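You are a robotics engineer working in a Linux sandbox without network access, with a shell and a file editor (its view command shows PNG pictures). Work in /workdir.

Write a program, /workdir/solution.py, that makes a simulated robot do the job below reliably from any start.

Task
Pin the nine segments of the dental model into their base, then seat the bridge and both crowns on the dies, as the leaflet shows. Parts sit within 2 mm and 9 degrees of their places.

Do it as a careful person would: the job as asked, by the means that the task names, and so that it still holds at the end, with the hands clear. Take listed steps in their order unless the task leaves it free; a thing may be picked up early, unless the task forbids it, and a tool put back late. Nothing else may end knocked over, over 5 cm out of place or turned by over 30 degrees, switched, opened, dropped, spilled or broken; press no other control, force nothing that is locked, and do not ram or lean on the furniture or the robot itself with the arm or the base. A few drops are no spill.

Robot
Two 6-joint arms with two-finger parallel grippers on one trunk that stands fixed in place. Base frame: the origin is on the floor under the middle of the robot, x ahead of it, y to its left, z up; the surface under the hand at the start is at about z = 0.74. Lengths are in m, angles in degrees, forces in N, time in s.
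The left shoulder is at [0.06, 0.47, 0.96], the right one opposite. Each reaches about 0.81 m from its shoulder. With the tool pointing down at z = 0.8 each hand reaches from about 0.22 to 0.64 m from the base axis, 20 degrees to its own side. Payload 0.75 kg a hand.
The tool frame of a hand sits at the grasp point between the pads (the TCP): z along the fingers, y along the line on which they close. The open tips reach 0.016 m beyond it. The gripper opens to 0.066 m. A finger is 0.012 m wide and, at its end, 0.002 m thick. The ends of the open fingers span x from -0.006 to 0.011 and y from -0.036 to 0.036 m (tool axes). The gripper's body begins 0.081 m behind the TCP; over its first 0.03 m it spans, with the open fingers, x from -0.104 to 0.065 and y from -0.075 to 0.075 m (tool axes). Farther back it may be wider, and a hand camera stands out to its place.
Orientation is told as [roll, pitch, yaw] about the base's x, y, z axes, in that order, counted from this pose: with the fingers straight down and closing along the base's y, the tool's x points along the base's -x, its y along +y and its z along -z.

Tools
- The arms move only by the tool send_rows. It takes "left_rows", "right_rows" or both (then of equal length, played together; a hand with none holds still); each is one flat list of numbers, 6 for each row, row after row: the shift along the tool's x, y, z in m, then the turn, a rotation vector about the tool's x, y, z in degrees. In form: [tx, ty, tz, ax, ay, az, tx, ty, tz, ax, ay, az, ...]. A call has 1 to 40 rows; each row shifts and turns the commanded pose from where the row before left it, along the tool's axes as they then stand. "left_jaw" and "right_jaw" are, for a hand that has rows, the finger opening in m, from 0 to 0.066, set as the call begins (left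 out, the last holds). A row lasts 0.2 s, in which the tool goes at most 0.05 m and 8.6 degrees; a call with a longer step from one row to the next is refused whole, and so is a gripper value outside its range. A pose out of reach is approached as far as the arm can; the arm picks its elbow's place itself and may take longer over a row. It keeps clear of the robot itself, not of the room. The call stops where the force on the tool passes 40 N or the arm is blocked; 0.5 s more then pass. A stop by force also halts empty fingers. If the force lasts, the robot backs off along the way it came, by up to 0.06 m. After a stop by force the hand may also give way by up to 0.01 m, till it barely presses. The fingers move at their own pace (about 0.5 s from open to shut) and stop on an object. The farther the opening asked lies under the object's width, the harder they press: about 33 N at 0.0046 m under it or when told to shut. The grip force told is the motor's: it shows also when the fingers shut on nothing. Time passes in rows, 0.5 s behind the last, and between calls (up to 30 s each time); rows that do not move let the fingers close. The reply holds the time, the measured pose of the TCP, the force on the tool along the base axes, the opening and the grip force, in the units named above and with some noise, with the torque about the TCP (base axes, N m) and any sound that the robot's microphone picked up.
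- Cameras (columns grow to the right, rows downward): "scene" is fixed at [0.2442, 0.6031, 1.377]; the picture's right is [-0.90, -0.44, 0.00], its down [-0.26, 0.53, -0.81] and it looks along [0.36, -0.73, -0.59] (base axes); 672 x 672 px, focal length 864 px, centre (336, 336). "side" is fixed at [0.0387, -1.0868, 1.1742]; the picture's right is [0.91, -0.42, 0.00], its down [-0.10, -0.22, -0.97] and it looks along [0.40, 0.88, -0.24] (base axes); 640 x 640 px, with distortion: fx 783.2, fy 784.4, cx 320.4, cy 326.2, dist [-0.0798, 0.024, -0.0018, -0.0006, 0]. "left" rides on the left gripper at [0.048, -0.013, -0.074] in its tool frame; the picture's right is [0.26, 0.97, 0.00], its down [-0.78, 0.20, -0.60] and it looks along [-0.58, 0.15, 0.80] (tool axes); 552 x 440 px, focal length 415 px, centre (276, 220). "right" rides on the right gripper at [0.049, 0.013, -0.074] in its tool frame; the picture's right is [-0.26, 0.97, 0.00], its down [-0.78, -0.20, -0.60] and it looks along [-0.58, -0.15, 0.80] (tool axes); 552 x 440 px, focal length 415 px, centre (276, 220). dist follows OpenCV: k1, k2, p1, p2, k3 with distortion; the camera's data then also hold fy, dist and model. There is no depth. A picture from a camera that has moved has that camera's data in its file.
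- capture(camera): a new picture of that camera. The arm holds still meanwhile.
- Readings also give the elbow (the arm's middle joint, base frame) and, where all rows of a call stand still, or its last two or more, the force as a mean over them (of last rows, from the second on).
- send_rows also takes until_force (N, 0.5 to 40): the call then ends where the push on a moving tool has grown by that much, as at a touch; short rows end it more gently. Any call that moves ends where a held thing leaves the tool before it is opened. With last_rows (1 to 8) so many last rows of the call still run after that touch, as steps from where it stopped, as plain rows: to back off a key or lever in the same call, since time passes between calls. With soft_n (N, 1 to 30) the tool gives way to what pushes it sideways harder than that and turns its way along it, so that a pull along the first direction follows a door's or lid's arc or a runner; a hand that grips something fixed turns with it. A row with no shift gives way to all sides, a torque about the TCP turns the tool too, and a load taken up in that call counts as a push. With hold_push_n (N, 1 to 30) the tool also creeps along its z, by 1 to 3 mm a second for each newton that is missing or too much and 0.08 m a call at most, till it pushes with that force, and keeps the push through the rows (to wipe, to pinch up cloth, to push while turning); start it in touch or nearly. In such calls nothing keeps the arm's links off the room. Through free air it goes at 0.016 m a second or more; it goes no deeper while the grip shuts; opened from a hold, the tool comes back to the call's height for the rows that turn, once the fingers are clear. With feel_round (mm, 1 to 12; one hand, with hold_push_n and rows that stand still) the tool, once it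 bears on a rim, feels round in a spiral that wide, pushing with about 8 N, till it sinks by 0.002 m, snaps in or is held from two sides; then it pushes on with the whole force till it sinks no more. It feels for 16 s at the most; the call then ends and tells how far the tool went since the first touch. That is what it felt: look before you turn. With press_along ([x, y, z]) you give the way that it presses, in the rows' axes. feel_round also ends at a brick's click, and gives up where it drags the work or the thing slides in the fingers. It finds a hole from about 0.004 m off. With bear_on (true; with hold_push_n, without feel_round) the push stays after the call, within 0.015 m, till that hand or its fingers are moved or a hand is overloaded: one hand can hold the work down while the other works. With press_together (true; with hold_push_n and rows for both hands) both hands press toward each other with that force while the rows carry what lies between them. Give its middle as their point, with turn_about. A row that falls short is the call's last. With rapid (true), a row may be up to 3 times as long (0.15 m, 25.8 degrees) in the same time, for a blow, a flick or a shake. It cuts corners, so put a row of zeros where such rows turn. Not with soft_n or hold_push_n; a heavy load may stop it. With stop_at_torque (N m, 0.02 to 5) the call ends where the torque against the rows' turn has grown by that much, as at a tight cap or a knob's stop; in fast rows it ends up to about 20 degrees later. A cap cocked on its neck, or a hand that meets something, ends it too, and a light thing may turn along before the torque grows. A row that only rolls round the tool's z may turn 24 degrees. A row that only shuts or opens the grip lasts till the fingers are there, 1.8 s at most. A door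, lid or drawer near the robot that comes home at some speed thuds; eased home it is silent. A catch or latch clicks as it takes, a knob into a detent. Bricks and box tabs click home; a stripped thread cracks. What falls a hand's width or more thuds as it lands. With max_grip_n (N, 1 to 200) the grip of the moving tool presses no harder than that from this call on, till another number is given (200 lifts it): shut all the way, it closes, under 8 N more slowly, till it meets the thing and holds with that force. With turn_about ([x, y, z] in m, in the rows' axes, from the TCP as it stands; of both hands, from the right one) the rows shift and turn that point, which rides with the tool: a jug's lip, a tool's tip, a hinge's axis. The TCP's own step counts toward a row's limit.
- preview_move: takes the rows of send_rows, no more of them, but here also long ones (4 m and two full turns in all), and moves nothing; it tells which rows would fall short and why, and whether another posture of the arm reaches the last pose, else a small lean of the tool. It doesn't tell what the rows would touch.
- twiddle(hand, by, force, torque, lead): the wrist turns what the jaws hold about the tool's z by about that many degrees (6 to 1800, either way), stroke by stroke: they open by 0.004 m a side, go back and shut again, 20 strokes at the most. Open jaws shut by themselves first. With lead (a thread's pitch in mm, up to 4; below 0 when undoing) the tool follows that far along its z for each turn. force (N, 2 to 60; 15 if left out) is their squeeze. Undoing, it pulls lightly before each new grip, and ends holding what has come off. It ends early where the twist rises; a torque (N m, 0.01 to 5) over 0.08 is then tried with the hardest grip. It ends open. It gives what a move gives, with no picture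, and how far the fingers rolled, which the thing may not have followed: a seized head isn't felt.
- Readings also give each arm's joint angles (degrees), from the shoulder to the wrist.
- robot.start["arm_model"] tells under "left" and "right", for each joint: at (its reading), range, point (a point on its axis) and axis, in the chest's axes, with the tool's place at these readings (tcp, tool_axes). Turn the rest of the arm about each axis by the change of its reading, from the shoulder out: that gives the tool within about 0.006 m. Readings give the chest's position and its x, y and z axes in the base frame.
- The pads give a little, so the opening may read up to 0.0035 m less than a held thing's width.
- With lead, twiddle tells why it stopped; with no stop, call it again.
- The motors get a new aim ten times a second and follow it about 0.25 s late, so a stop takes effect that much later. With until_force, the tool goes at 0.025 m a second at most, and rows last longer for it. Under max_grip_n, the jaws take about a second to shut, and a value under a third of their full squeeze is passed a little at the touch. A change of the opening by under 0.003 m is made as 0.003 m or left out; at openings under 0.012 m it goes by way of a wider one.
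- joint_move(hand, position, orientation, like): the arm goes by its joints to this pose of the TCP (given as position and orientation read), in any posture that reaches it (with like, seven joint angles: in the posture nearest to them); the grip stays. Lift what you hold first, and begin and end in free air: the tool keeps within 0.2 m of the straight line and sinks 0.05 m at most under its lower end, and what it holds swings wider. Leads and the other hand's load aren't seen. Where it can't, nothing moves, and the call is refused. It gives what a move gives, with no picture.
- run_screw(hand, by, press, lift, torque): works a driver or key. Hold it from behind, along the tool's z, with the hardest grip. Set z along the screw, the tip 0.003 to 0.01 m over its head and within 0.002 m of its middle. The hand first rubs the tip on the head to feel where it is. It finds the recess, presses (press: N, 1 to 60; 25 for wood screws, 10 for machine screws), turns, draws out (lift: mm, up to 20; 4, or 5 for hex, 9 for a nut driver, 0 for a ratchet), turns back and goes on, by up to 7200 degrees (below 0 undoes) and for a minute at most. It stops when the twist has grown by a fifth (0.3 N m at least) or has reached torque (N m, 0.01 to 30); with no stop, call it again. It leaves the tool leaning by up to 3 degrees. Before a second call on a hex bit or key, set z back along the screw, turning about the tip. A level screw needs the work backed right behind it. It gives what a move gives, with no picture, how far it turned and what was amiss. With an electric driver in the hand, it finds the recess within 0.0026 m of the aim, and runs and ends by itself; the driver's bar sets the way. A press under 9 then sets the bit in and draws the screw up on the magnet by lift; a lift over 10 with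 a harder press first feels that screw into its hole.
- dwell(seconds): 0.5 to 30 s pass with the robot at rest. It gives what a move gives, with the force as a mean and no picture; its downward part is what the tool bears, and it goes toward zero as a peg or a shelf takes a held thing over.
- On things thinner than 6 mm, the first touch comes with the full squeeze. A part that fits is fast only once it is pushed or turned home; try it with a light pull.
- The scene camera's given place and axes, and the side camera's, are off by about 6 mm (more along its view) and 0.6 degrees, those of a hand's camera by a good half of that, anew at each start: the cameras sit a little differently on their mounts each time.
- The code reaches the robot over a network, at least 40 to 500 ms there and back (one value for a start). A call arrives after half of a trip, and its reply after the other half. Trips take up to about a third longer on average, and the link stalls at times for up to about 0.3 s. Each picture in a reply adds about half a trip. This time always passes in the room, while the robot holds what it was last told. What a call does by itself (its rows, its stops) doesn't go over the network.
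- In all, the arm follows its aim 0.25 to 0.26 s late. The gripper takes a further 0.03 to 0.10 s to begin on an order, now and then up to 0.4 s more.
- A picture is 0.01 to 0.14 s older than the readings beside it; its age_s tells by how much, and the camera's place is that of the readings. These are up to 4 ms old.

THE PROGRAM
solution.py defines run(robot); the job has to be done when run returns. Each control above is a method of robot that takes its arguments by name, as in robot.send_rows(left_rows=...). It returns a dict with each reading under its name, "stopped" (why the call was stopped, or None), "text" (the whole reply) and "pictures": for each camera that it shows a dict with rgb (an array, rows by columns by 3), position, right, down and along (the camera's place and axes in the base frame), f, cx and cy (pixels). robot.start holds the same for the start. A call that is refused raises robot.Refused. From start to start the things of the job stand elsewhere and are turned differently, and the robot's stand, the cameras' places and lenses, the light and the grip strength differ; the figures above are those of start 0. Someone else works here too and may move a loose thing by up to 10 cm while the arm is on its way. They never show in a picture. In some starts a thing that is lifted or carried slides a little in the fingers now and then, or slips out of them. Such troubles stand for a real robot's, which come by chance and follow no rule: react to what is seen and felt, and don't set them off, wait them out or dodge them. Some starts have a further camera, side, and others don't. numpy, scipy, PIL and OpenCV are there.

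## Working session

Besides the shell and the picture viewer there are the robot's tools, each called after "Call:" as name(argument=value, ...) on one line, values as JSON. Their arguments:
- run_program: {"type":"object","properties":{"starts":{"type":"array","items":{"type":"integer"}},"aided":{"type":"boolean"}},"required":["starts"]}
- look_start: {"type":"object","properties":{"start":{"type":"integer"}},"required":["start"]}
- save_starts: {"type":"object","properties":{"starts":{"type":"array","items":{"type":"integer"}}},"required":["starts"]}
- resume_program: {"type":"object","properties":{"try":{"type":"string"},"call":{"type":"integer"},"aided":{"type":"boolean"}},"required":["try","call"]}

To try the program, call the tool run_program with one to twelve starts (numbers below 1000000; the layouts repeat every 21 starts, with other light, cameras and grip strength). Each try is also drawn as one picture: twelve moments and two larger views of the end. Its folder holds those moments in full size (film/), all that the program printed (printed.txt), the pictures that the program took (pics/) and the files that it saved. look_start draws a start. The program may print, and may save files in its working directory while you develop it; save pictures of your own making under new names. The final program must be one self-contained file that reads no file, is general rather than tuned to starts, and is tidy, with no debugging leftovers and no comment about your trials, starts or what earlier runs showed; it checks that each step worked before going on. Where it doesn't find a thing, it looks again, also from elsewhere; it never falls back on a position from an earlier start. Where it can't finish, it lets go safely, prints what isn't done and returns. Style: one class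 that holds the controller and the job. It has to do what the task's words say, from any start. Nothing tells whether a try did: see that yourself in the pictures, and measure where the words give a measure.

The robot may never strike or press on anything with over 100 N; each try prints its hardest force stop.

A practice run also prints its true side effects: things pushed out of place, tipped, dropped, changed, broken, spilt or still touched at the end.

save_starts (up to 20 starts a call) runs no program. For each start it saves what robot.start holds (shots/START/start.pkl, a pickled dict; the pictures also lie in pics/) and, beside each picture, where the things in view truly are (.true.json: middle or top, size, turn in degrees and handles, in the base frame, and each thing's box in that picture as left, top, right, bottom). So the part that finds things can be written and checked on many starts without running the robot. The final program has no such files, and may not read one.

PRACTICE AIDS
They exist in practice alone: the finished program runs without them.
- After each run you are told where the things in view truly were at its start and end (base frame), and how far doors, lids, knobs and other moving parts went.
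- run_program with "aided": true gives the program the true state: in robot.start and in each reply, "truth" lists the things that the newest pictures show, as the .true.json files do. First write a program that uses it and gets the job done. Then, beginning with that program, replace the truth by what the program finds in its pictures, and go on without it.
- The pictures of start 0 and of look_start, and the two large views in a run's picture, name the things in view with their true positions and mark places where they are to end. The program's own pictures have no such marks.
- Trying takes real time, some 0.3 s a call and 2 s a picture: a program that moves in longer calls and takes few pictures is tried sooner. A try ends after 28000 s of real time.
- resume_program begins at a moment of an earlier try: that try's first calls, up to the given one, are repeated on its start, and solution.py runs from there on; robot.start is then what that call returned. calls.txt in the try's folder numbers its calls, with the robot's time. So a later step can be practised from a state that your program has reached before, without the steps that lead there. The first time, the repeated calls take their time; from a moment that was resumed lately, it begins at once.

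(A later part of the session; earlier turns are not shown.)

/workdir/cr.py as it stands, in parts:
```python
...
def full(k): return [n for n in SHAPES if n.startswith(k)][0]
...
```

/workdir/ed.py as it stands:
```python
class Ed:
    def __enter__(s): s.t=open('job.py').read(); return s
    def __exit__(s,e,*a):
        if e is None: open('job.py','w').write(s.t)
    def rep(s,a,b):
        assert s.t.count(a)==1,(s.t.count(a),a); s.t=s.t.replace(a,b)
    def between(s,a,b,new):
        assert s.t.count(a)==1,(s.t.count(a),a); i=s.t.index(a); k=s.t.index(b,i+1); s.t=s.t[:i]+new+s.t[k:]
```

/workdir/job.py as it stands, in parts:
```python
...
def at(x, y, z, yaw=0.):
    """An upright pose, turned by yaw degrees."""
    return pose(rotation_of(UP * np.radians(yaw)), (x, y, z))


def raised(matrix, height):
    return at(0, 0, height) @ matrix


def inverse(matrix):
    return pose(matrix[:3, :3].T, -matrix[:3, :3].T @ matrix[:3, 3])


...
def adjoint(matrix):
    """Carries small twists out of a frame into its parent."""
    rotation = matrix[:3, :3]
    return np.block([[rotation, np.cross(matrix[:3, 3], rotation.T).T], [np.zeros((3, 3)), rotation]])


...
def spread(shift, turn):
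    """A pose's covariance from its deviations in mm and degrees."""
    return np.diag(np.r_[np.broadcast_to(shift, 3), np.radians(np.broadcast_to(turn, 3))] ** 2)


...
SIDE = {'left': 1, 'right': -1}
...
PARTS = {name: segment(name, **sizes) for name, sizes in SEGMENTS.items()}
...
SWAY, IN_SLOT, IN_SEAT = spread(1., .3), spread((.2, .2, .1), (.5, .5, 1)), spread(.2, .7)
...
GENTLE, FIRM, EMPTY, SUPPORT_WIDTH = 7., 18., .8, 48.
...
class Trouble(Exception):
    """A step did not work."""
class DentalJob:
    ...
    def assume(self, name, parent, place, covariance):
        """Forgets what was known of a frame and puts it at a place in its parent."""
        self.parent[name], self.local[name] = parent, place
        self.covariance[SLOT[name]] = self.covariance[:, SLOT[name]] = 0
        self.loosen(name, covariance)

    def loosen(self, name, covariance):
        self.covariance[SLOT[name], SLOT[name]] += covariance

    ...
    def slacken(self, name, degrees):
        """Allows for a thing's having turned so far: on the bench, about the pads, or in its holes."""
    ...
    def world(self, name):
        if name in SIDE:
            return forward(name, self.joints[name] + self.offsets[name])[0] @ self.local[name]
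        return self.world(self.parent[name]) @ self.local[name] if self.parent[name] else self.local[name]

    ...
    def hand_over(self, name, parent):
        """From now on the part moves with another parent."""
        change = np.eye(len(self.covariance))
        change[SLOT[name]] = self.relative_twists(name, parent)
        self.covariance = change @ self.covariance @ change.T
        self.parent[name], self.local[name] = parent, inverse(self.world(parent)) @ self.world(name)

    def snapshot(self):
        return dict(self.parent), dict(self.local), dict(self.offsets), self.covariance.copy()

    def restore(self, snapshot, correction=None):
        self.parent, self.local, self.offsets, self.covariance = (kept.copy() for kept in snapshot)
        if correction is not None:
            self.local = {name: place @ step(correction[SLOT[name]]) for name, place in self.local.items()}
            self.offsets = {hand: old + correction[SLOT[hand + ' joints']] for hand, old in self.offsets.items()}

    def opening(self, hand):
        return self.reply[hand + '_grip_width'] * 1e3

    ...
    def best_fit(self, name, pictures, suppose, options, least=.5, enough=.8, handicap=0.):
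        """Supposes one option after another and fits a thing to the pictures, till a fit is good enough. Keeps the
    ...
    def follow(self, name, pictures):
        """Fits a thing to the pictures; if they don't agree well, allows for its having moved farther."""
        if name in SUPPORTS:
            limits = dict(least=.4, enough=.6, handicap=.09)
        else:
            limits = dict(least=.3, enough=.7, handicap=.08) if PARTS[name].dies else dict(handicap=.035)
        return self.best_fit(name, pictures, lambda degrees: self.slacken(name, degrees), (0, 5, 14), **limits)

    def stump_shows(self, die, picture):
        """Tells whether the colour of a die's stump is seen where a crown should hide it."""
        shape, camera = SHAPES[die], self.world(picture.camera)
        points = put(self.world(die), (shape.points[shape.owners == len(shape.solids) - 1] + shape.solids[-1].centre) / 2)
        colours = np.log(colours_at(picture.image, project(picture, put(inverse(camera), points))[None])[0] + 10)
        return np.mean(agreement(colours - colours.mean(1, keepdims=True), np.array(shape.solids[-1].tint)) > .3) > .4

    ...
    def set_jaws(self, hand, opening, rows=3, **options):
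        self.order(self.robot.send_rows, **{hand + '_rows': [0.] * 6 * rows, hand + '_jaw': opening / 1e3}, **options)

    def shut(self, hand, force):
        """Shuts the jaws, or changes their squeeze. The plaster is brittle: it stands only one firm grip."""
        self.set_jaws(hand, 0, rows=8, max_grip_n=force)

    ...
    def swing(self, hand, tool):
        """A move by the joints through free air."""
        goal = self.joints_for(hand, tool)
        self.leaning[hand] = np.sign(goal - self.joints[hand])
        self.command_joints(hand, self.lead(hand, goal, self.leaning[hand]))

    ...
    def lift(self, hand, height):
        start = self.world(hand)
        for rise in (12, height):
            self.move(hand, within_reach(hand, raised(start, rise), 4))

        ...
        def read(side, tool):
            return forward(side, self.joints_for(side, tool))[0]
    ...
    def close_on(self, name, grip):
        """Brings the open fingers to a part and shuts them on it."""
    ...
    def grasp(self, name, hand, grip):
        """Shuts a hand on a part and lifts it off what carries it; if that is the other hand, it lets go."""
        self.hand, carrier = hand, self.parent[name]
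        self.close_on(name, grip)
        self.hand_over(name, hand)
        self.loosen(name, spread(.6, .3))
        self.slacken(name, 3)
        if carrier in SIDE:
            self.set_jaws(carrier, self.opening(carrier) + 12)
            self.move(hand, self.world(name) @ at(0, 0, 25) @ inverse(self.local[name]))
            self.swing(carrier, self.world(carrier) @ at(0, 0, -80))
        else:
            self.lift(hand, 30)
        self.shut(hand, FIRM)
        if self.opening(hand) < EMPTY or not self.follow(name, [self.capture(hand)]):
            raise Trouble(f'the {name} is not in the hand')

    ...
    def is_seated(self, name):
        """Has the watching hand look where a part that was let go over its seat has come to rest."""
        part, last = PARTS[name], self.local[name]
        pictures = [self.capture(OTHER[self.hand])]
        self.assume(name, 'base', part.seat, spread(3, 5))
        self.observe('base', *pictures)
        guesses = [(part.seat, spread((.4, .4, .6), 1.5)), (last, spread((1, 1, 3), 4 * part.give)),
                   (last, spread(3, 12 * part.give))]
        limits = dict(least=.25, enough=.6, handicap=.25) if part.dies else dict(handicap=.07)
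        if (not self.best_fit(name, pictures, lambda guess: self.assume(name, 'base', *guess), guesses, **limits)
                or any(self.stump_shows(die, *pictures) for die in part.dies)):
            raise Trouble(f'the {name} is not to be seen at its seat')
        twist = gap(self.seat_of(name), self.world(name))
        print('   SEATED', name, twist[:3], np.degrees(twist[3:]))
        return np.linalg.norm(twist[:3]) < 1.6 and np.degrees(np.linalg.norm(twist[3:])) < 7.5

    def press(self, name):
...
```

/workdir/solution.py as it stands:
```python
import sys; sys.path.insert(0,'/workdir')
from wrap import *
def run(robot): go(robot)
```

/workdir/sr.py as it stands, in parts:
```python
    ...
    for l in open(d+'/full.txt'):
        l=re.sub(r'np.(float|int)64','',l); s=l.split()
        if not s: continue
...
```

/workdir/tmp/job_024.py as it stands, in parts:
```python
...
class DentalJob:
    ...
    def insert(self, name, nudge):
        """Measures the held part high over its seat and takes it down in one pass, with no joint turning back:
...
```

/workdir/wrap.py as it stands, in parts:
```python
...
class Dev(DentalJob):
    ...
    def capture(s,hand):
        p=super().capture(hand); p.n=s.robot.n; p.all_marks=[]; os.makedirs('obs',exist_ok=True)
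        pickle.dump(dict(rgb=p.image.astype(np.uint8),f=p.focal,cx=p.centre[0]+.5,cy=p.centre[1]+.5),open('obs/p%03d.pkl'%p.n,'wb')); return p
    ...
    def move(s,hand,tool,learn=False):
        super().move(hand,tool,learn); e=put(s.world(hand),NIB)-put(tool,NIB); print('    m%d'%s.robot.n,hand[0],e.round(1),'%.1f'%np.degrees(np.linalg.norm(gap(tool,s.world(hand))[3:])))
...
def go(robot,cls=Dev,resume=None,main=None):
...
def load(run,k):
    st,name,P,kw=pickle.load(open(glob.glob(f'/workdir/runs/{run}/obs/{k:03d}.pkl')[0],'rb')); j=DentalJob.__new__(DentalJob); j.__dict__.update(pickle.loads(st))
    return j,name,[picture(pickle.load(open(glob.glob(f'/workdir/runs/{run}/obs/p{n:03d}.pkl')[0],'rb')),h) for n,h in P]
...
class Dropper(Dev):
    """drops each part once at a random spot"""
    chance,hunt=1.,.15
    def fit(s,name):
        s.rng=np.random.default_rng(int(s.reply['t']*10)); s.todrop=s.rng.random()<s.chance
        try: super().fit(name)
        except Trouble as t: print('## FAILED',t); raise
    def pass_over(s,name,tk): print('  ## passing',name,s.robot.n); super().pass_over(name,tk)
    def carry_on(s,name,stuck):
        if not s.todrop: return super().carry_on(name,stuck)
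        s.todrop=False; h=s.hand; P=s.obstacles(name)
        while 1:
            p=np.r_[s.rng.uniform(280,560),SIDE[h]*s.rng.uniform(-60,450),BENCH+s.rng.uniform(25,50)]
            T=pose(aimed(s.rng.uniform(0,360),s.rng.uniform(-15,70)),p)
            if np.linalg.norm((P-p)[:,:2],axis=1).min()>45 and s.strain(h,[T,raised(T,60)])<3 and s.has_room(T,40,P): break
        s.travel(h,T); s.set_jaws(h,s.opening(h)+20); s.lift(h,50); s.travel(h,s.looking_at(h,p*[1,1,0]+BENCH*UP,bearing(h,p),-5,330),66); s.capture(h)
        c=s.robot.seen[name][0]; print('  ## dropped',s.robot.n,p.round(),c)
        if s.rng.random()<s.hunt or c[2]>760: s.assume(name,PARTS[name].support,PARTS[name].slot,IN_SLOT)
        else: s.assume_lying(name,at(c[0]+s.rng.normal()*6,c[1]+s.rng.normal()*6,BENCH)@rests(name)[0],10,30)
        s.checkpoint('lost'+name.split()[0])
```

```bash
cd /workdir && cp job.py tmp/job_054.py && python sm.py 054 | cut -c1-330
```

```text
054_start30
   canine@125 g w6.2/7.5 <## moved 149 green die (array([488.,  69., 767.]), -55.0) -> [484.  69. 771.] -58.0 2> <## moved 149 red die (array([414., 175., 767.]), -55.0) -> [415. 179. 768.] -58.0 2> <## moved 149 left stand (array([451., 122., 751.]), -55.0) -> [450. 124. 754.] -58.0 2> <## moved 150 green die (array([484.,  69.
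   red@548 g w9.2/6.4 g g w5.7/6.4 | a8(0.1,-0.3) e-2.6 IN(-0.6,0.0) r0.0 rel4.0 S[0.1 -0.0 -0.1|0 -0 -0]
   silver@800 g w9.2/10.1 | a2(-0.1,-0.2) e-1.8 IN(0.1,0.2) r0.0 rel1.5 S[0.2 0.6 -1.8|-1 0 0] <## pressing silver bridge 862> S[0.1 0.2 0.1|1 0 -0]
   white@938 g g g g g w9.2/10.1 | a10(0.1,0.1) e-3.9 IN(1.7,0.6) r0.8 rel1.4 S[-0.2 0.3 -0.2|-0 -0 -0]
   ok: fr2/1 pu2/1 pr1/1 ba2/1 bl3/2 gr1/1 ba1/1 go1/1
054_start31
   blue@431 g w5.9/6.3 | a5(-0.0,-0.3) e-1.1 e-1.2 | a3(0.2,-0.3) e-0.8 e-0.8 | a6(0.2,-0.3) e-0.6 e-0.6 | a2(-0.1,-0.0) e-2.5 IN(0.3,0.0) r1.1 rel4.2 S[0.1 0.1 0.1|-1 1 0]
   red@588 g w0.0/6.2 g g w5.9/6.2 | a4(0.1,-0.2) e-3.6 IN(-0.3,-0.4) r0.0 rel3.6 S[0.3 0.0 -0.0|-0 0 -0]
   ok: fr2/1 ca1/1 pu1/1 pr1/1 ba2/1 gr1/1 ba1/1 si1/1 go1/1 wh2/1
054_start32   o20 c51l left FAIL 0.18/342 [0. 0. 0.] [0. 0. 0.] 0.3s   o21 c51l left FAIL 0.22/288 [0. 0. 0.] [0. 0. 0.] 0.3s   o22 c51l left FAIL 0.13/340 [0. 0. 0.] [0. 0. 0.] 0.3s   o23 c51l left FAIL 0.42/385 [0. 0. 0.] [0. 0. 0.] 0.3s   o24 c51l left FAIL 0.26/384 [0. 0. 0.] [0. 0. 0.] 0.2s
   green@609 <## turning left stand 616> <## moved 631 left stand (array([543., 185., 751.]), -53.0) -> [538. 189. 751.] -58.0 0> <## moved 632 left stand (array([538., 189., 751.]), -58.0) -> [533. 194. 751.] -63.0 0> <## moved 633 left stand (array([533., 194., 751.]), -63.0) -> [528. 199. 751.] -68.0 0> <## moved 634 left sta
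   gold@867 g g g w9.6/10.0 | a4(0.2,-0.4) e-4.5 IN(1.1,1.5) r0.0 rel0.7 S[0.8 -0.6 -1.9|1 1 -0] <## pressing gold crown 946> S[0.6 -0.6 -2.0|1 1 -0] S[-0.1 0.0 -0.0|0 -0 -0]
   white@987 <## turning tile 992> g w9.0/10.0 | a4(0.4,0.1) e-3.8 IN(0.9,0.0) r0.6 rel1.4 S[0.3 -0.2 -0.0|-0 0 -0]
   ok: fr1/1 ca3/1 pu1/1 pr1/1 ba1/1 bl2/1 re1/2 ba1/1 si1/1
054_start33
   blue@444 g w9.0/6.3 g w5.9/6.3 | a5(0.1,0.4) e-0.6 e-0.5 | a3(0.2,-0.3) e-0.9 e-2.8 IN(0.5,-0.3) r2.0 rel3.6 S[0.2 0.1 -0.0|1 0 0]
   ok: fr1/2 ca3/1 pu1/1 pr1/1 ba2/1 re1/1 gr1/1 ba1/1 si1/1 go2/1 wh1/1
054_start34
   purple@197 g w3.1/3.6 | a4(0.3,0.1) e-0.5 e-0.5 | a2(-0.1,0.2) e-0.2 | a5(-0.1,-0.2) e-0.8 e-0.9 | a3(0.2,-0.2) e-1.9 IN(0.8,0.2) r0.1 rel3.5 S[0.1 0.0 -0.0|0 -0 -0]
   ok: fr1/1 ca1/1 pr2/1 ba2/1 bl2/1 re2/1 gr1/1 ba1/1 si1/1 go1/1 wh1/1
054_start35
   gold@832 <## turning tile 839> <## moved 851 white crown (array([ 614., -289.,  751.]), -78.0) -> [ 609. -290.  751.] -84.0 0> <## moved 851 tile (array([ 605., -245.,  743.]), -78.0) -> [ 604. -245.  744.] -84.0 0> <## moved 852 white crown (array([ 609., -290.,  751.]), -84.0) -> [ 605. -289.  751.] -89.0 0> <## moved 854 w
   ok: fr2/1 ca1/1 pu2/1 pr2/1 ba1/1 bl2/1 re1/1 gr2/1 ba1/2 si1/1 wh2/1
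054_start36
   bare@391 <## turning right stand 398> g w13.9/14.9 | a5(-0.1,-0.0) e-2.9 IN(0.0,-1.1) r0.6 | a4(0.4,0.2) e-1.0 e-1.0 | a3(0.3,0.2) e-0.8 e-2.8 IN(0.2,0.1) r0.0 rel3.0 S[0.2 0.0 0.0|0 1 0]
   green@720 g g w0.0/6.3 g g g w5.3/6.3 | a2(-0.2,-0.0) e-2.0 IN(0.5,0.1) r1.1 rel4.0 S[-0.3 0.0 0.0|0 0 1]
   silver@891 g g g g g w9.2/10.1 | a3(0.3,0.3) e-3.7 IN(0.7,-1.1) r0.0 rel1.0 S[0.0 0.5 -1.3|-0 2 0]
   gold@973 g w9.6/10.1 | a3(-0.1,0.3) e-4.3 IN(1.1,-0.1) r0.0 rel1.1 <Trying again: the gold crown is not to be seen at its seat.> S[0.3 -0.4 -1.9|1 1 -0] <## pressing gold crown 1054> S[0.3 -0.0 0.2|-1 0 0]
   ok: fr3/1 ca1/1 pu1/2 pr2/1 bl3/1 re2/1 ba1/1 wh1/1
054_start37
   gold@887 g g g w9.3/10.1 | a4(-0.1,0.0) e-4.0 IN(1.6,1.2) r0.0 rel1.4 S[0.1 -0.2 -1.6|1 0 -0] <## pressing gold crown 966> S[0.4 -0.1 -1.1|1 1 -0]
   ok: fr2/1 ca2/1 pu1/1 pr2/1 ba3/1 bl1/1 re1/1 gr2/2 ba2/2 si1/1 wh1/1
054_start38   o18 c49l left FAIL 0.42/301 [0. 0. 0.] [0. 0. 0.] 0.4s   o21 c49l left FAIL 0.50/199 [0. 0. 0.] [0. 0. 0.] 0.4s   o22 c49l left FAIL 0.46/134 [0. 0. 0.] [0. 0. 0.] 0.3s   o23 c49l left FAIL 0.37/390 [0. 0. 0.] [0. 0. 0.] 0.4s   o24 c49l left FAIL 0.32/389 [0. 0. 0.] [0. 0. 0.] 0.4s
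   ok: fr1/1 ca1/1 pu1/1 pr1/1 ba2/1 bl1/1 re1/1 gr1/1 ba2/1 si1/1 go1/2 wh1/1
054_start39
   canine@141 g g g g w5.6/7.2 | a8(0.4,0.1) e-3.1 IN(-0.3,-0.5) r4.9 rel6.2 S[0.2 -0.1 -0.1|-0 0 0]
   gold@889 g w9.5/10.1 | a5(0.0,0.1) e-3.9 IN(1.3,0.7) r0.0 rel0.7 S[2.9 -0.0 -2.2|1 -1 -0] S[-0.4 0.3 0.0|0 -0 -0]
   ok: fr1/2 pu1/1 pr1/1 ba1/2 bl3/1 re1/1 gr1/1 ba1/2 si1/1 wh1/1
```

```bash
cd /workdir && awk '/^== canine/,/^== purple/' runs/054_start30/full.txt | sed -E 's/np.(float|int)64//g; s/([0-9]\.[0-9][0-9])[0-9]+/\1/g; s/ +/ /g' | cut -c1-170 | head -48; python - <<'EOF'
import pickle
L=pickle.load(open('/workdir/runs/054_start30/calls.pkl','rb'))
for n,k,kw,r in L:
    if 143<=n<=153 and k!='capture': print(n,k,r['left_position'],r['left_wrist_force'],r['left_grip_width'],r['left_grasp_force'],r.get('heard'))
EOF
```

```text
== canine call 125 t 123.0
 o42 c130l left 0.78/425 [ 0.1 -0.7 0.1] [-0.1 0.3 -0.1] 0.3s
 shown canine 0.99/65
 cost 5.17
 plan left 5.17 None 7.45 [(19.0), (40.0)] [(-68.0), (40.0)]
 o43 c136l left 0.95/312 [-0.2 -0.2 -0.4] [-0.1 0.2 0.1] 0.2s
 shown canine 0.98/123
 m138 l [-0.5 -1.5 -1.2] 0.6
 m140 l [ 0.2 -1.9 1.4] 0.3
 o44 c141l left 0.96/344 [-0.2 -0.3 -0. ] [-0. -0. 0.] 0.2s
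 shown canine 0.98/123
 m143 l [-0.4 -0.3 -2.2] 0.4
 m145 l [ 0.3 -0.5 -0.3] 0.2
 o45 c147l left 0.92/345 [-0. -0.2 -0.1] [-0. -0. -0.1] 0.2s
 shown canine 0.94/123
 grip miss [ 0.41 -0.52 -0.31]
 width 6.2 7.45 0
 ## moved 149 green die (array([488., 69., 767.]), -55.0) -> [484. 69. 771.] -58.0 2
 ## moved 149 red die (array([414., 175., 767.]), -55.0) -> [415. 179. 768.] -58.0 2
 ## moved 149 left stand (array([451., 122., 751.]), -55.0) -> [450. 124. 754.] -58.0 2
 m149 l [-2.1 1.5 -7. ] 0.9
 ## moved 150 green die (array([484., 69., 771.]), -58.0) -> [481. 65. 767.] -66.0 0
 ## moved 150 red die (array([415., 179., 768.]), -58.0) -> [421. 180. 767.] -61.0 0
 ## moved 150 left stand (array([450., 124., 754.]), -58.0) -> [451. 122. 751.] -62.0 0
 m150 l [-0. -1. -0.2] 0.6
 o46 c152l canine 0.93/112 [ 0.2 0.8 -0.1] [ 3.1 0.1 -7.4] 0.2s
 carry 18.82 54001.09
 o47 c162r base 0.82/420 [ 0.6 -0.2 -0.2] [-0.1 0. 0. ] 0.3s
 o48 c161l base 0.88/213 [ 0.7 0.9 -0.7] [ 0.1 -0.1 0. ] 0.3s
 o49 c161l+162r canine 0.98/180 [ 0.2 -1. 0.2] [-2.1 0. -2.4] 0.3s
 at seat [-3.83 -1.99 32.24] [-2.32 0.05 -2.57]
 m164 l [-0.3 0.8 -1. ] 0.4
 m166 l [ 0.3 1.5 -1.2] 0.3
 aim 4.0 [1.92 3.53] [3.89 3.85] height 4.2
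 m168 l [-1.1 -0.2 -0.8] 0.1
 m170 l [ 0.2 0.3 -0.2] 0.2
 aim 1.92 [0.91 1.44] [1.56 1.56] height 3.1
 m172 l [0.7 0.5 0.2] 0.3
 m174 l [-0.2 -0.9 -0.2] 0.3
 o50 c176r base 0.87/401 [-0.1 0. -0.2] [-0.1 0. 0.1] 0.3s
 o51 c175l base 0.89/319 [-0.1 -0.1 -0.3] [0. 0.1 0.1] 0.2s
 o52 c175l+176r canine 0.91/120 [ 0. -0.1 0. ] [ 0.6 0.2 -0.9] 0.2s
 at seat [ 0.41 0.83 12.57] [ 0.71 -0.08 -1.14]
 aim 0.0 [-0.52 -0.44] [0.83 0.98] height -0.1
 m179 l [0.4 0.7 0.2] 0.3
 m181 l [-1.1 -0.5 -1.1] 0.3
 aim 0.0 [-0.75 -0.52] [1.06 1.06] height 0.3
 m183 l [0.2 0.1 0.2] 0.3
143 joint_move [0.4655, 0.0901, 0.8047] [4.2, -6.7, -2.9] 0.0216 0.1 None
144 joint_move [0.465, 0.0906, 0.8036] [-2.5, 4.0, 1.5] 0.0216 0.1 None
145 joint_move [0.466, 0.0893, 0.7995] [-2.7, 5.6, 2.1] 0.0216 0.1 None
146 joint_move [0.4659, 0.0891, 0.7995] [1.7, -0.7, -0.7] 0.0216 0.0 None
148 send_rows [0.4656, 0.0893, 0.7988] [0.7, -2.5, 0.2] 0.0062 24.1 None
149 joint_move [0.4636, 0.0908, 0.8039] [3.7, -5.0, -5.1] 0.0062 22.8 None
150 joint_move [0.4653, 0.0888, 0.8288] [4.3, -5.1, -2.7] 0.0062 23.4 None
151 send_rows [0.4651, 0.089, 0.8291] [3.4, -3.9, -3.0] 0.006 24.1 None
153 joint_move [0.4647, 0.0887, 0.8299] [2.8, -3.6, -2.1] 0.006 23.6 None
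```

```bash
cd /workdir && cat > an18.py <<'EOF'
import pickle,sys,glob
for d in sorted(glob.glob('runs/%s*'%sys.argv[1])):
    L=pickle.load(open(d+'/calls.pkl','rb')); o=[]
    for n,k,kw,r in L:
        if 'max_grip_n' in kw:
            h='left' if 'left_rows' in kw else 'right'
            o.append(('|' if kw['max_grip_n']<10 else '>')+'%.1f:%.0f'%(r[h+'_grip_width']*1e3,r[h+'_grasp_force']) if kw['max_grip_n']<10 else '>%.0f'%r[h+'_grasp_force'])
    print(d[-2:],''.join(o))
EOF
python an18.py 054
```

```text
30 |6.0:8>16|6.2:24>24|2.5:8>16|7.8:8>16|12.9:9>16|5.7:8>15|9.2:7|5.7:8>15|5.5:7>15|8.3:20>21|9.2:16>22|9.2:17>18|9.2:18>19
31 |5.5:8>15|5.5:8>15|2.7:6>18|7.4:18>18|12.9:9>16|5.9:8>16|0.0:6|5.9:7>15|5.9:8>16|8.6:18>17|9.0:18>18|9.7:6>16|9.4:16>16
32 |6.0:6>17|5.1:8>16|2.4:16>17|7.8:8>15|12.9:9>16|5.7:9>16|5.7:8>15>17|5.4:9>16|8.7:12>23|9.0:19>19|9.6:8>20>15|9.0:16>16
33 |5.6:8>20|5.3:8>20|2.5:8>20|7.8:8>17|13.2:6>17|9.0:11|5.9:8>20|5.9:8>20|5.6:7>20|8.7:9>16|9.5:6>16|9.5:10>17|9.2:11>17
34 |5.7:5>17|5.5:8>16|3.1:6>17|7.7:9>26|13.2:6>16|5.5:8>15|5.7:7>16|5.5:7>16|9.0:5>21|9.0:18>19|9.0:13>16|9.0:16>16
35 |5.6:7>18|5.6:7>17|2.6:8>18|7.4:16>16|12.9:8>18|5.9:7>18|5.9:8>18|5.9:7>17|8.9:6>20|9.2:9>19>16|9.2:15>21|9.2:14>18
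36 |5.8:8>16|5.3:8>18|2.7:15>17|7.6:11>17>16|13.9:8>15|5.7:9>16|5.6:8>15|0.0:26|5.3:8>16|9.0:12>16|9.2:11>21|9.6:4>16|9.3:14>22
37 |5.4:8>15|5.4:7>17|2.6:8>16|8.0:5>20|13.1:6>15|5.4:8>15|5.8:9>15|5.8:7>15|9.0:6>18|9.3:14>18|9.3:10>17|9.6:7>16
38 |5.5:9>15|5.5:9>15|2.6:9>16|7.7:13>21|13.2:5>15|6.2:8>16|5.7:8>15|5.5:8>15|8.8:5>17|9.7:9>17|9.2:11>17|9.2:12>15
39 |5.6:8>20|5.6:7>20|2.8:8>20|7.7:10>17|12.9:6>17|5.6:8>20|5.6:8>20|5.3:8>20|8.8:12>16|9.5:12>17|9.5:10>16|9.5:9>17
```

```bash
cd /workdir && cat > an19.py <<'EOF'
import re,sys,glob
for run in sys.argv[1:]:
  for d in sorted(glob.glob('runs/%s*'%run)):
    L=open(d+'/full.txt').read().split('\n'); o=[]; w=0; mv=''
    for l in L:
        if l.startswith('   width'): w=1; mv=''
        elif w and '## moved' in l and 'stand' in l: mv='*'
        elif w and re.match(r'    m\d',l):
            f=[float(x) for x in re.findall(r'-?\d+\.\d*',l)]; o.append('%.1f%s'%(f[2],mv)); w=0
        elif w and l.startswith('  o'): w=0
    print(d[5:],*o)
EOF
python an19.py 054 042 040
```

```text
054_start30 -0.7 -7.0* -0.7 -0.3 -0.8 -0.5 -2.9 -0.3 0.0 -0.5 0.3 0.6 -0.2
054_start31 0.2 0.2 0.0 -1.1 0.1 -0.6 -0.3 -0.5 -0.2 -1.5 0.1 0.2 -0.1
054_start32 0.8 -0.3 0.1 -0.1 -1.1 -0.9 0.3 0.3 -1.2 -0.3 -1.0 -2.1
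054_start33 -1.2 0.8 0.6 -0.2 -0.4 0.2 0.1 -1.6 3.4 0.8 -0.4 -0.2 -0.3
054_start34 -0.8 -2.0 -0.6 -0.2 -0.4 0.1 -2.1 0.1 -1.2 -2.0 0.0 -0.1
054_start35 0.3 -2.1 -0.4 0.5 -0.1 0.4 -0.4 0.1 0.8 -2.0 0.0 -0.6
054_start36 -1.1 -1.1 0.5 1.6 -0.3 -0.6 0.7 -0.4 0.1 0.2 -0.3 -0.6 -2.3
054_start37 -0.7 -0.6 0.2 -0.2 -0.8 -1.1 -2.3 -1.6 0.7 0.0 0.1 0.6
054_start38 0.4 -1.1 -0.3 -1.0 -0.9 -2.6 -0.1 4.2 0.5 -1.0 0.5 -2.2
054_start39 1.3 -1.1 -0.4 -0.0 -0.5 -0.5 -0.5 -0.5 1.5 -0.6 -0.4 -0.4
042_start22 -0.3 -1.3 0.8 0.6 -0.4 -0.7 -1.4 -0.2 -2.0 -0.5 -0.7 -0.5
042_start23 0.6 1.0 0.6 -1.1 -1.5 -0.7 -0.3 0.5 0.3 0.5 0.1 -0.3 -0.3 -1.5
042_start24 -0.7 -0.8 0.3 -1.0 -1.0 -0.2 -0.7 -1.1 -0.9 -0.6 0.1 0.3
042_start26 0.1 0.5 0.1 0.1 -0.6 -2.0 -0.2 -0.5 -0.4 -1.3 0.3 -1.7
040_start11 -0.2 0.6 -0.2 -0.3 -2.5*
040_start14 -0.7 -0.8 -1.1 0.0 -0.2 -0.4 -0.4 0.3
040_start16 -1.6 -2.7 0.8 -0.8 -0.6 -1.5 -0.6 -1.4 -1.8 -0.5 -0.1 -0.7
040_start17 -0.2 -1.0 1.0 -1.3 -0.3 -1.3 -1.5 -0.0
040_start18 0.4 -2.4 -0.8 -0.8 -0.0 1.0 0.0 -2.2 -0.3 -0.5 -0.9 -1.5
040_start20 -1.0 0.8 2.0 0.1 -0.8 -0.6 -0.8 0.0 -1.6 -1.4 0.5 -1.4
040_start40 -0.8 -1.3 -0.8 -1.2 -0.9 -0.1 -1.0 -0.1 -1.9 -1.0 0.0 0.1
040_start9 0.1 -2.1 -0.4 0.7 0.1 1.1 0.1 -1.3 -0.6 -1.4 -0.0 0.0 -0.1
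```

```bash
cd /workdir && awk '/^== bare/,0' runs/040_start11/full.txt | sed -E 's/np.(float|int)64//g; s/([0-9]\.[0-9][0-9])[0-9]+/\1/g; s/ +/ /g' | cut -c1-130 | grep -v "moved.*\(die\|molar\)" | sed -n 10,30p; grep -n "moved.*stand" runs/025*/full.txt | head -5 | cut -c1-160
```

```text
 shown bare 0.99/109
 m351 r [-0.5 0.2 -2. ] 0.3
 m353 r [-0.2 -0.3 -0.2] 0.1
 o105 c355r right 0.93/219 [ 0.1 -0.1 -0.4] [-0. 0. 0.] 0.2s
 shown bare 0.98/109
 grip miss [-0.81 -0.72 -0.42]
 m356 r [-0.2 0.4 -1.4] 0.3
 m358 r [ 0.3 -0.4 0.1] 0.3
 o106 c360r right 0.94/220 [ 0. -0.1 -0.1] [-0. 0.1 -0.1] 0.2s
 shown bare 0.99/109
 grip miss [-0.09 -0.21 0.13]
 width 13.2 14.99 0
 ## moved 362 right stand (array([ 423., -175., 751.]), -85.0) -> [ 422. -176. 756.] -85.0 4
 m362 r [-1.2 -0.2 -2.5] 0.4
 ## moved 363 right stand (array([ 422., -176., 756.]), -85.0) -> [ 421. -179. 767.] -82.0 11
 m363 r [-0.7 1.1 -2. ] 0.5
 o107 c364r bare FAIL 0.43/120 [0. 0. 0.] [0. 0. 0.] 0.1s
 o108 c364r bare 0.55/114 [1.2 0.4 0.1] [ 0.5 -7.3 2.1] 0.2s
 o109 c364r bare FAIL 0.35/85 [0. 0. 0.] [0. 0. 0.] 0.3s
 ## moved 367 right stand (array([ 421., -178., 767.]), -82.0) -> [ 417. -192. 753.] -77.0 1
 o110 c374l base 0.92/388 [ 0.8 0. -0.2] [-0.1 -0.1 0. ] 0.5s
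```

```bash
cd /workdir && python - <<'EOF'
from ed import Ed
with Ed() as e:
    e.rep('''    def stump_shows(self, die, picture):''','''    def hangs_on(self, name, picture):
        """Tells whether a stand has come along with a part that was lifted off it."""
        part, before = PARTS[name], self.snapshot()
        stayed = self.follow(part.support, [picture])
        self.restore(before)
        if stayed > .6:
            return False
        doubt = adjoint(part.slot) @ spread(2, 8) @ adjoint(part.slot).T
        self.assume(part.support, None, self.world(name) @ inverse(part.slot), doubt)
        came = self.best_fit(part.support, [picture], lambda _: None, range(3), least=.6)
        self.restore(before)
        return came > stayed + .15

    def stump_shows(self, die, picture):''')
    e.between('''        self.hand, carrier = hand, self.parent[name]
        self.close_on(name, grip)''','''    def pass_over(''','''        self.hand, carrier, part = hand, self.parent[name], PARTS[name]
        self.close_on(name, grip)
        self.hand_over(name, hand)
        self.loosen(name, spread(.6, .3))
        self.slacken(name, 3)
        start = self.world(hand)
        if carrier in SIDE:
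            self.set_jaws(carrier, self.opening(carrier) + 12)
            self.move(hand, self.world(name) @ at(0, 0, 25) @ inverse(self.local[name]))
            self.swing(carrier, self.world(carrier) @ at(0, 0, -80))
        else:
            self.lift(hand, 30)
        self.shut(hand, FIRM)
        picture = self.capture(hand)
        if carrier == part.support and part.pins and self.hangs_on(name, picture):
            for height in (10, 1):
                self.move(hand, raised(start, height))
            self.assume(name, carrier, part.slot, IN_SLOT)
            self.slacken(carrier, 10)
            raise Trouble(f'the {name} sticks in its stand')
        if self.opening(hand) < EMPTY or not self.follow(name, [picture]):
            raise Trouble(f'the {name} is not in the hand')

''')
    e.rep('''        return np.linalg.norm(twist[:3]) < 1.6 and np.degrees(np.linalg.norm(twist[3:])) < 7.5
''','''        return np.linalg.norm([*twist[:2], max(twist[2], 0)]) < 1.6 and np.degrees(np.linalg.norm(twist[3:])) < 7.5
''')
EOF
cat > t10.py <<'EOF'
from wrap import *
import re
def test(run,k):
    j,name,P=load(run,k); j.__dict__.setdefault('mishaps',0); part=PARTS[name]
    if not part.pins or j.parent[name] not in SIDE: return ''
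    b=j.snapshot(); st=j.follow(part.support,P); j.restore(b); t=time.time(); r=j.hangs_on(name,P[0])
    doubt = adjoint(part.slot) @ spread(2, 8) @ adjoint(part.slot).T
    j.assume(part.support, None, j.world(name) @ inverse(part.slot), doubt); c=j.best_fit(part.support,P,lambda _:None,range(3),least=.3)
    return '%s %.2f/%.2f%s'%(name[:2],st,c,' HANGS' if r else '')
print(test('040_start11',107))
for d in sorted(glob.glob('runs/054*')):
    w=0;o=[]
    for l in open(d+'/full.txt'):
        if l.startswith('   width'): w=1
        elif w and l.startswith('  o'): w=0; o.append(test(d[5:],int(l.split()[0][1:])))
    print(d[5:],*o,flush=True)
EOF
python t10.py
```

```text
ba 0.00/1.00 HANGSTraceback (most recent call last):
  File "/workdir/t10.py", line 15, in <module>
    elif w and l.startswith('  o'): w=0; o.append(test(d[5:],int(l.split()[0][1:])))
                                                  ~~~~^^^^^^^^^^^^^^^^^^^^^^^^^^^^^
  File "/workdir/t10.py", line 4, in test
    j,name,P=load(run,k); j.__dict__.setdefault('mishaps',0); part=PARTS[name]
                                                                   ~~~~~^^^^^^
KeyError: 'left stand'
```

```bash
cd /workdir && sed -i "s/j.__dict__.setdefault('mishaps',0); part=PARTS\[name\]/j.__dict__.setdefault('mishaps',0); part=PARTS.get(name)/; s/if not part.pins or/if not part or not part.pins or/" t10.py && python t10.py
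```

```text
ba 0.00/1.00 HANGS
054_start30 fr 0.92/0.00 ca 0.79/0.00 pu 0.96/0.00 pr 1.00/0.00 ba 1.00/0.00 bl 0.64/0.00  re 0.68/0.00 gr 0.98/0.00 ba 0.99/0.47   
054_start31 fr 0.94/0.36 ca 0.92/0.00 pu 0.98/0.00 pr 1.00/0.00 ba 0.98/0.00 bl 0.67/0.00  re 0.78/0.39 gr 0.84/0.57 ba 1.00/0.58   
054_start32 fr 0.91/0.00 ca 0.89/0.00 pu 0.93/0.00 pr 1.00/0.32 ba 1.00/0.00 bl 0.75/0.00 re 0.72/0.00 gr 0.92/0.00 ba 1.00/0.56   
054_start33 fr 0.99/0.00 ca 0.95/0.00 pu 0.88/0.00 pr 1.00/0.00 ba 1.00/0.00  bl 0.71/0.00 re 0.74/0.00 gr 1.00/0.51 ba 0.94/0.61   
054_start34 fr 0.81/0.00 ca 0.91/0.00 pu 0.89/0.00 pr 0.80/0.00 ba 1.00/0.00 bl 0.66/0.00 re 0.00/0.00 gr 1.00/0.00 ba 0.97/0.49   
054_start35 fr 0.99/0.00 ca 0.94/0.00 pu 0.97/0.30 pr 1.00/0.00 ba 1.00/0.00 bl 0.69/0.00 re 0.74/0.00 gr 0.97/0.79 ba 0.99/0.51   
054_start36 fr 0.98/0.00 ca 0.96/0.00 pu 0.92/0.34 pr 1.00/0.00 ba 1.00/0.00 bl 0.73/0.00 re 0.61/0.00  gr 0.99/0.00 ba 1.00/0.57   
054_start37 fr 0.99/0.00 ca 0.94/0.00 pu 0.94/0.00 pr 0.95/0.00 ba 1.00/0.00 bl 0.71/0.00 re 0.82/0.44 gr 0.81/0.58 ba 0.97/0.51   
054_start38 fr 0.94/0.00 ca 0.87/0.00 pu 0.97/0.00 pr 0.00/0.00 ba 0.65/0.00 bl 0.65/0.00 re 0.66/0.32 gr 1.00/0.50 ba 1.00/0.71   
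054_start39 fr 0.99/0.00 ca 0.86/0.00 pu 0.94/0.31 pr 1.00/0.00 ba 1.00/0.00 bl 0.72/0.00 re 0.70/0.00 gr 0.98/0.61 ba 1.00/0.49   
```

```bash
cd /workdir && python - <<'EOF'
from ed import Ed
with Ed() as e:
    e.rep('''        stayed = self.follow(part.support, [picture])
        self.restore(before)
        if stayed > .6:
            return False
        doubt = adjoint(part.slot) @ spread(2, 8) @ adjoint(part.slot).T
        self.assume(part.support, None, self.world(name) @ inverse(part.slot), doubt)
        came = self.best_fit(part.support, [picture], lambda _: None, range(3), least=.6)
        self.restore(before)
        return came > stayed + .15
''','''        hangs = self.follow(part.support, [picture]) < .6
        if hangs:
            doubt = adjoint(part.slot) @ spread(2, 8) @ adjoint(part.slot).T
            self.assume(part.support, None, self.world(name) @ inverse(part.slot), doubt)
            hangs = self.best_fit(part.support, [picture], lambda _: None, range(3), least=.85) > 0
        self.restore(before)
        return hangs
''')
t=open('wrap.py').read()
t=t.replace("""    chance,hunt=1.,.15
    def fit(s,name):
        s.rng=np.random.default_rng(int(s.reply['t']*10)); s.todrop=s.rng.random()<s.chance
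""","""    chance,hunt,budget={},.1,900
    def note(s,reply):
        super().note(reply)
        if s.robot.n>getattr(s,'began',0)+s.budget: raise RuntimeError('Error: over budget')
    def fit(s,name):
        s.rng=np.random.default_rng(int(s.reply['t']*10)); s.todrop=s.rng.random()<s.chance.get(name[:3],0); s.began=s.robot.n
""")
open('wrap.py','w').write(t)
open('solution.py','w').write('''import sys; sys.path.insert(0,'/workdir')
from wrap import *
Dropper.chance=dict(bar=.5,blu=.6,red=.6,gre=.6,bac=.6,sil=.8,gol=.7,whi=.7)
def run(robot): go(robot,Dropper)
''')
EOF
python -c "
from t10 import *" 2>&1 | head -1
```

```text
ba 0.00/1.00 HANGS
```

Call:
run_program(starts=[101,102,103,104], aided=true)

```text
start 101: the program ran to its end; ended at 2700 s after 2418 calls; force stops 0; side effects: none; picture: runs/055_start101/film.png
truly, at the start (base frame, m): front teeth segment middle [0.534, 0.167, 0.768], turned -95.0 degrees; canine segment middle [0.526, 0.12, 0.768], turned -95.0 degrees; premolar segment middle [0.478, -0.121, 0.768], turned -93.0 degrees; blue die middle [0.473, -0.23, 0.767], turned -93.0 degrees; green die middle [0.523, 0.086, 0.767], turned -95.0 degrees; purple die middle [0.476, -0.156, 0.767], turned -93.0 degrees; bare ridge segment middle [0.471, -0.264, 0.763], turned -93.0 degrees; red die middle [0.535, 0.215, 0.767], turned -95.0 degrees; back molar segment middle [0.475, -0.192, 0.767], turned -93.0 degrees; gold crown middle [0.604, -0.188, 0.75], turned -112.0 degrees; white crown middle [0.571, -0.272, 0.75], turned -112.0 degrees; silver bridge middle [0.588, -0.23, 0.75], turned -22.0 degrees; die stand middle [0.475, -0.192, 0.751], turned -93.0 degrees; die stand middle [0.529, 0.151, 0.751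], turned -95.0 degrees; mixing tile middle [0.588, -0.23, 0.743], turned -112.0 degrees
truly, at the end (base frame, m): front teeth segment middle [0.517, -0.033, 0.79], turned -75.0 degrees; canine segment middle [0.523, -0.014, 0.79], turned -142.0 degrees; premolar segment middle [0.533, -0.009, 0.79], turned -157.0 degrees; blue die middle [0.546, -0.004, 0.789], turned -168.0 degrees; green die middle [0.558, -0.003, 0.789], turned -175.0 degrees; purple die middle [0.53, -0.05, 0.789], turned -27.0 degrees; bare ridge segment middle [0.537, -0.053, 0.785], turned -19.0 degrees; red die middle [0.546, -0.056, 0.789], turned -12.0 degrees; back molar segment middle [0.56, -0.057, 0.789], turned -3.0 degrees; gold crown middle [0.358, -0.186, 0.744], turned 62.0 degrees; white crown middle [0.571, -0.272, 0.75], turned -112.0 degrees; silver bridge middle [0.538, -0.053, 0.803], turned -19.0 degrees; die stand middle [0.474, -0.192, 0.751], turned -93.0 degrees; die stand middle [0.528, 0.151, 0.751], turned -95.0 degrees; mixing tile middle [0.588, -0.23, 0.743], turned -112.0 degrees; leaflet middle [0.767, -0.089, 0.873], turned -91.0 degrees
RuntimeError: Error: over budget cpu 777

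start 102: the program ran to its end; ended at 2876 s after 1970 calls; force stops 0; side effects: dm bridge is still touched; picture: runs/055_start102/film.png
truly, at the start (base frame, m): front teeth segment middle [0.502, 0.168, 0.768], turned -108.0 degrees; canine segment middle [0.484, 0.125, 0.768], turned -108.0 degrees; premolar segment middle [0.409, -0.156, 0.768], turned -61.0 degrees; blue die middle [0.462, -0.252, 0.767], turned -61.0 degrees; green die middle [0.474, 0.092, 0.767], turned -108.0 degrees; purple die middle [0.426, -0.187, 0.767], turned -61.0 degrees; bare ridge segment middle [0.478, -0.281, 0.763], turned -61.0 degrees; red die middle [0.514, 0.215, 0.767], turned -108.0 degrees; back molar segment middle [0.444, -0.219, 0.767], turned -61.0 degrees; gold crown middle [0.623, -0.176, 0.75], turned -106.0 degrees; white crown middle [0.598, -0.262, 0.75], turned -106.0 degrees; silver bridge middle [0.611, -0.219, 0.75], turned -16.0 degrees; die stand middle [0.494, 0.154, 0.751], turned -108.0 degrees; die stand middle [0.444, -0.219, 0.751], turned -61.0 degrees; mixing tile middle [0.611, -0.219, 0.743], turned -106.0 degrees
truly, at the end (base frame, m): front teeth segment middle [0.517, -0.033, 0.79], turned -75.0 degrees; canine segment middle [0.523, -0.015, 0.79], turned -143.0 degrees; premolar segment middle [0.533, -0.009, 0.79], turned -158.0 degrees; blue die middle [0.546, -0.005, 0.789], turned -168.0 degrees; green die middle [0.558, -0.003, 0.789], turned -176.0 degrees; purple die middle [0.53, -0.05, 0.789], turned -27.0 degrees; bare ridge segment middle [0.537, -0.053, 0.785], turned -19.0 degrees; red die middle [0.546, -0.055, 0.789], turned -12.0 degrees; back molar segment middle [0.56, -0.057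, 0.789], turned -4.0 degrees; gold crown middle [0.623, -0.176, 0.75], turned -106.0 degrees; white crown middle [0.598, -0.262, 0.75], turned -106.0 degrees; silver bridge middle [0.539, -0.053, 0.824], turned -19.0 degrees; die stand middle [0.494, 0.154, 0.751], turned -108.0 degrees; mixing tile middle [0.611, -0.219, 0.743], turned -106.0 degrees; die stand middle [0.443, -0.219, 0.751], turned -61.0 degrees; leaflet middle [0.802, 0.07, 0.873], turned -81.0 degrees
RuntimeError: Error: over budget cpu 516

start 103: the program ran to its end; ended at 2254 s after 1716 calls; force stops 0; side effects: none; picture: runs/055_start103/film.png
truly, at the start (base frame, m): front teeth segment middle [0.417, 0.172, 0.768], turned -107.0 degrees; canine segment middle [0.4, 0.129, 0.768], turned -107.0 degrees; premolar segment middle [0.457, -0.164, 0.768], turned -83.0 degrees; blue die middle [0.47, -0.273, 0.767], turned -83.0 degrees; green die middle [0.39, 0.096, 0.767], turned -107.0 degrees; purple die middle [0.461, -0.199, 0.767], turned -83.0 degrees; bare ridge segment middle [0.474, -0.306, 0.763], turned -83.0 degrees; red die middle [0.428, 0.22, 0.767], turned -107.0 degrees; back molar segment middle [0.465, -0.235, 0.767], turned -83.0 degrees; gold crown middle [0.55, -0.192, 0.75], turned -59.0 degrees; white crown middle [0.597, -0.269, 0.75], turned -59.0 degrees; silver bridge middle [0.574, -0.23, 0.75], turned 31.0 degrees; die stand middle [0.409, 0.158, 0.751], turned -107.0 degrees; die stand middle [0.466, -0.235, 0.751], turned -83.0 degrees; mixing tile middle [0.573, -0.23, 0.743], turned -59.0 degrees; leaflet middle [0.75, 0.101, 0.873], turned -74.0 degrees
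truly, at the end (base frame, m): front teeth segment middle [0.517, -0.033, 0.79], turned -75.0 degrees; canine segment middle [0.523, -0.014, 0.79], turned -143.0 degrees; premolar segment middle [0.533, -0.009, 0.79], turned -158.0 degrees; blue die middle [0.546, -0.004, 0.789], turned -168.0 degrees; green die middle [0.558, -0.003, 0.789], turned -175.0 degrees; purple die middle [0.53, -0.05, 0.789], turned -27.0 degrees; bare ridge segment middle [0.537, -0.053, 0.785], turned -19.0 degrees; red die middle [0.546, -0.055, 0.789], turned -12.0 degrees; back molar segment middle [0.56, -0.057, 0.789], turned -3.0 degrees; gold crown middle [0.546, -0.004, 0.803], turned -168.0 degrees; white crown middle [0.332, -0.127, 0.744], turned -34.0 degrees; silver bridge middle [0.539, -0.053, 0.803], turned -19.0 degrees; die stand middle [0.409, 0.158, 0.751], turned -107.0 degrees; die stand middle [0.465, -0.235, 0.751], turned -83.0 degrees; mixing tile middle [0.553, -0.249, 0.743], turned -79.0 degrees; leaflet middle [0.75, 0.101, 0.873], turned -74.0 degrees
Not done: white crown. cpu 867

start 104: the program ran to its end; ended at 2348 s after 1903 calls; force stops 3, the hardest at 49 N; side effects: none; picture: runs/055_start104/film.png
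truly, at the start (base frame, m): front teeth segment middle [0.513, 0.165, 0.768], turned -53.0 degrees; canine segment middle [0.538, 0.125, 0.768], turned -53.0 degrees; premolar segment middle [0.427, -0.087, 0.768], turned -101.0 degrees; blue die middle [0.406, -0.194, 0.767], turned -101.0 degrees; green die middle [0.558, 0.098, 0.767], turned -53.0 degrees; purple die middle [0.42, -0.121, 0.767], turned -101.0 degrees; bare ridge segment middle [0.4, -0.227, 0.763], turned -101.0 degrees; red die middle [0.481, 0.202, 0.767], turned -53.0 degrees; back molar segment middle [0.414, -0.157, 0.767], turned -101.0 degrees; gold crown middle [0.567, -0.154, 0.75], turned -114.0 degrees; white crown middle [0.531, -0.237, 0.75], turned -114.0 degrees; silver bridge middle [0.55, -0.196, 0.75], turned -24.0 degrees; die stand middle [0.52, 0.15, 0.751], turned -53.0 degrees; die stand middle [0.414, -0.157, 0.751], turned -101.0 degrees; mixing tile middle [0.549, -0.195, 0.743], turned -114.0 degrees; leaflet middle [0.772, 0.022, 0.873], turned -97.0 degrees
truly, at the end (base frame, m): front teeth segment middle [0.517, -0.033, 0.79], turned -76.0 degrees; canine segment middle [0.523, -0.015, 0.79], turned -142.0 degrees; premolar segment middle [0.533, -0.009, 0.79], turned -156.0 degrees; blue die middle [0.546, -0.004, 0.789], turned -168.0 degrees; green die middle [0.558, -0.003, 0.789], turned -176.0 degrees; purple die middle [0.53, -0.05, 0.789], turned -27.0 degrees; bare ridge segment middle [0.537, -0.053, 0.785], turned -19.0 degrees; red die middle [0.546, -0.056, 0.789], turned -13.0 degrees; back molar segment middle [0.56, -0.058, 0.789], turned -2.0 degrees; gold crown middle [0.567, -0.154, 0.75], turned -114.0 degrees; white crown middle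 [0.531, -0.237, 0.75], turned -114.0 degrees; silver bridge middle [0.444, -0.398, 0.745], turned 79.0 degrees; die stand middle [0.4, -0.162, 0.751], turned -94.0 degrees; die stand middle [0.497, 0.172, 0.751], turned -73.0 degrees; mixing tile middle [0.549, -0.195, 0.743], turned -114.0 degrees
Not done: silver bridge, gold crown, white crown. cpu 602
```

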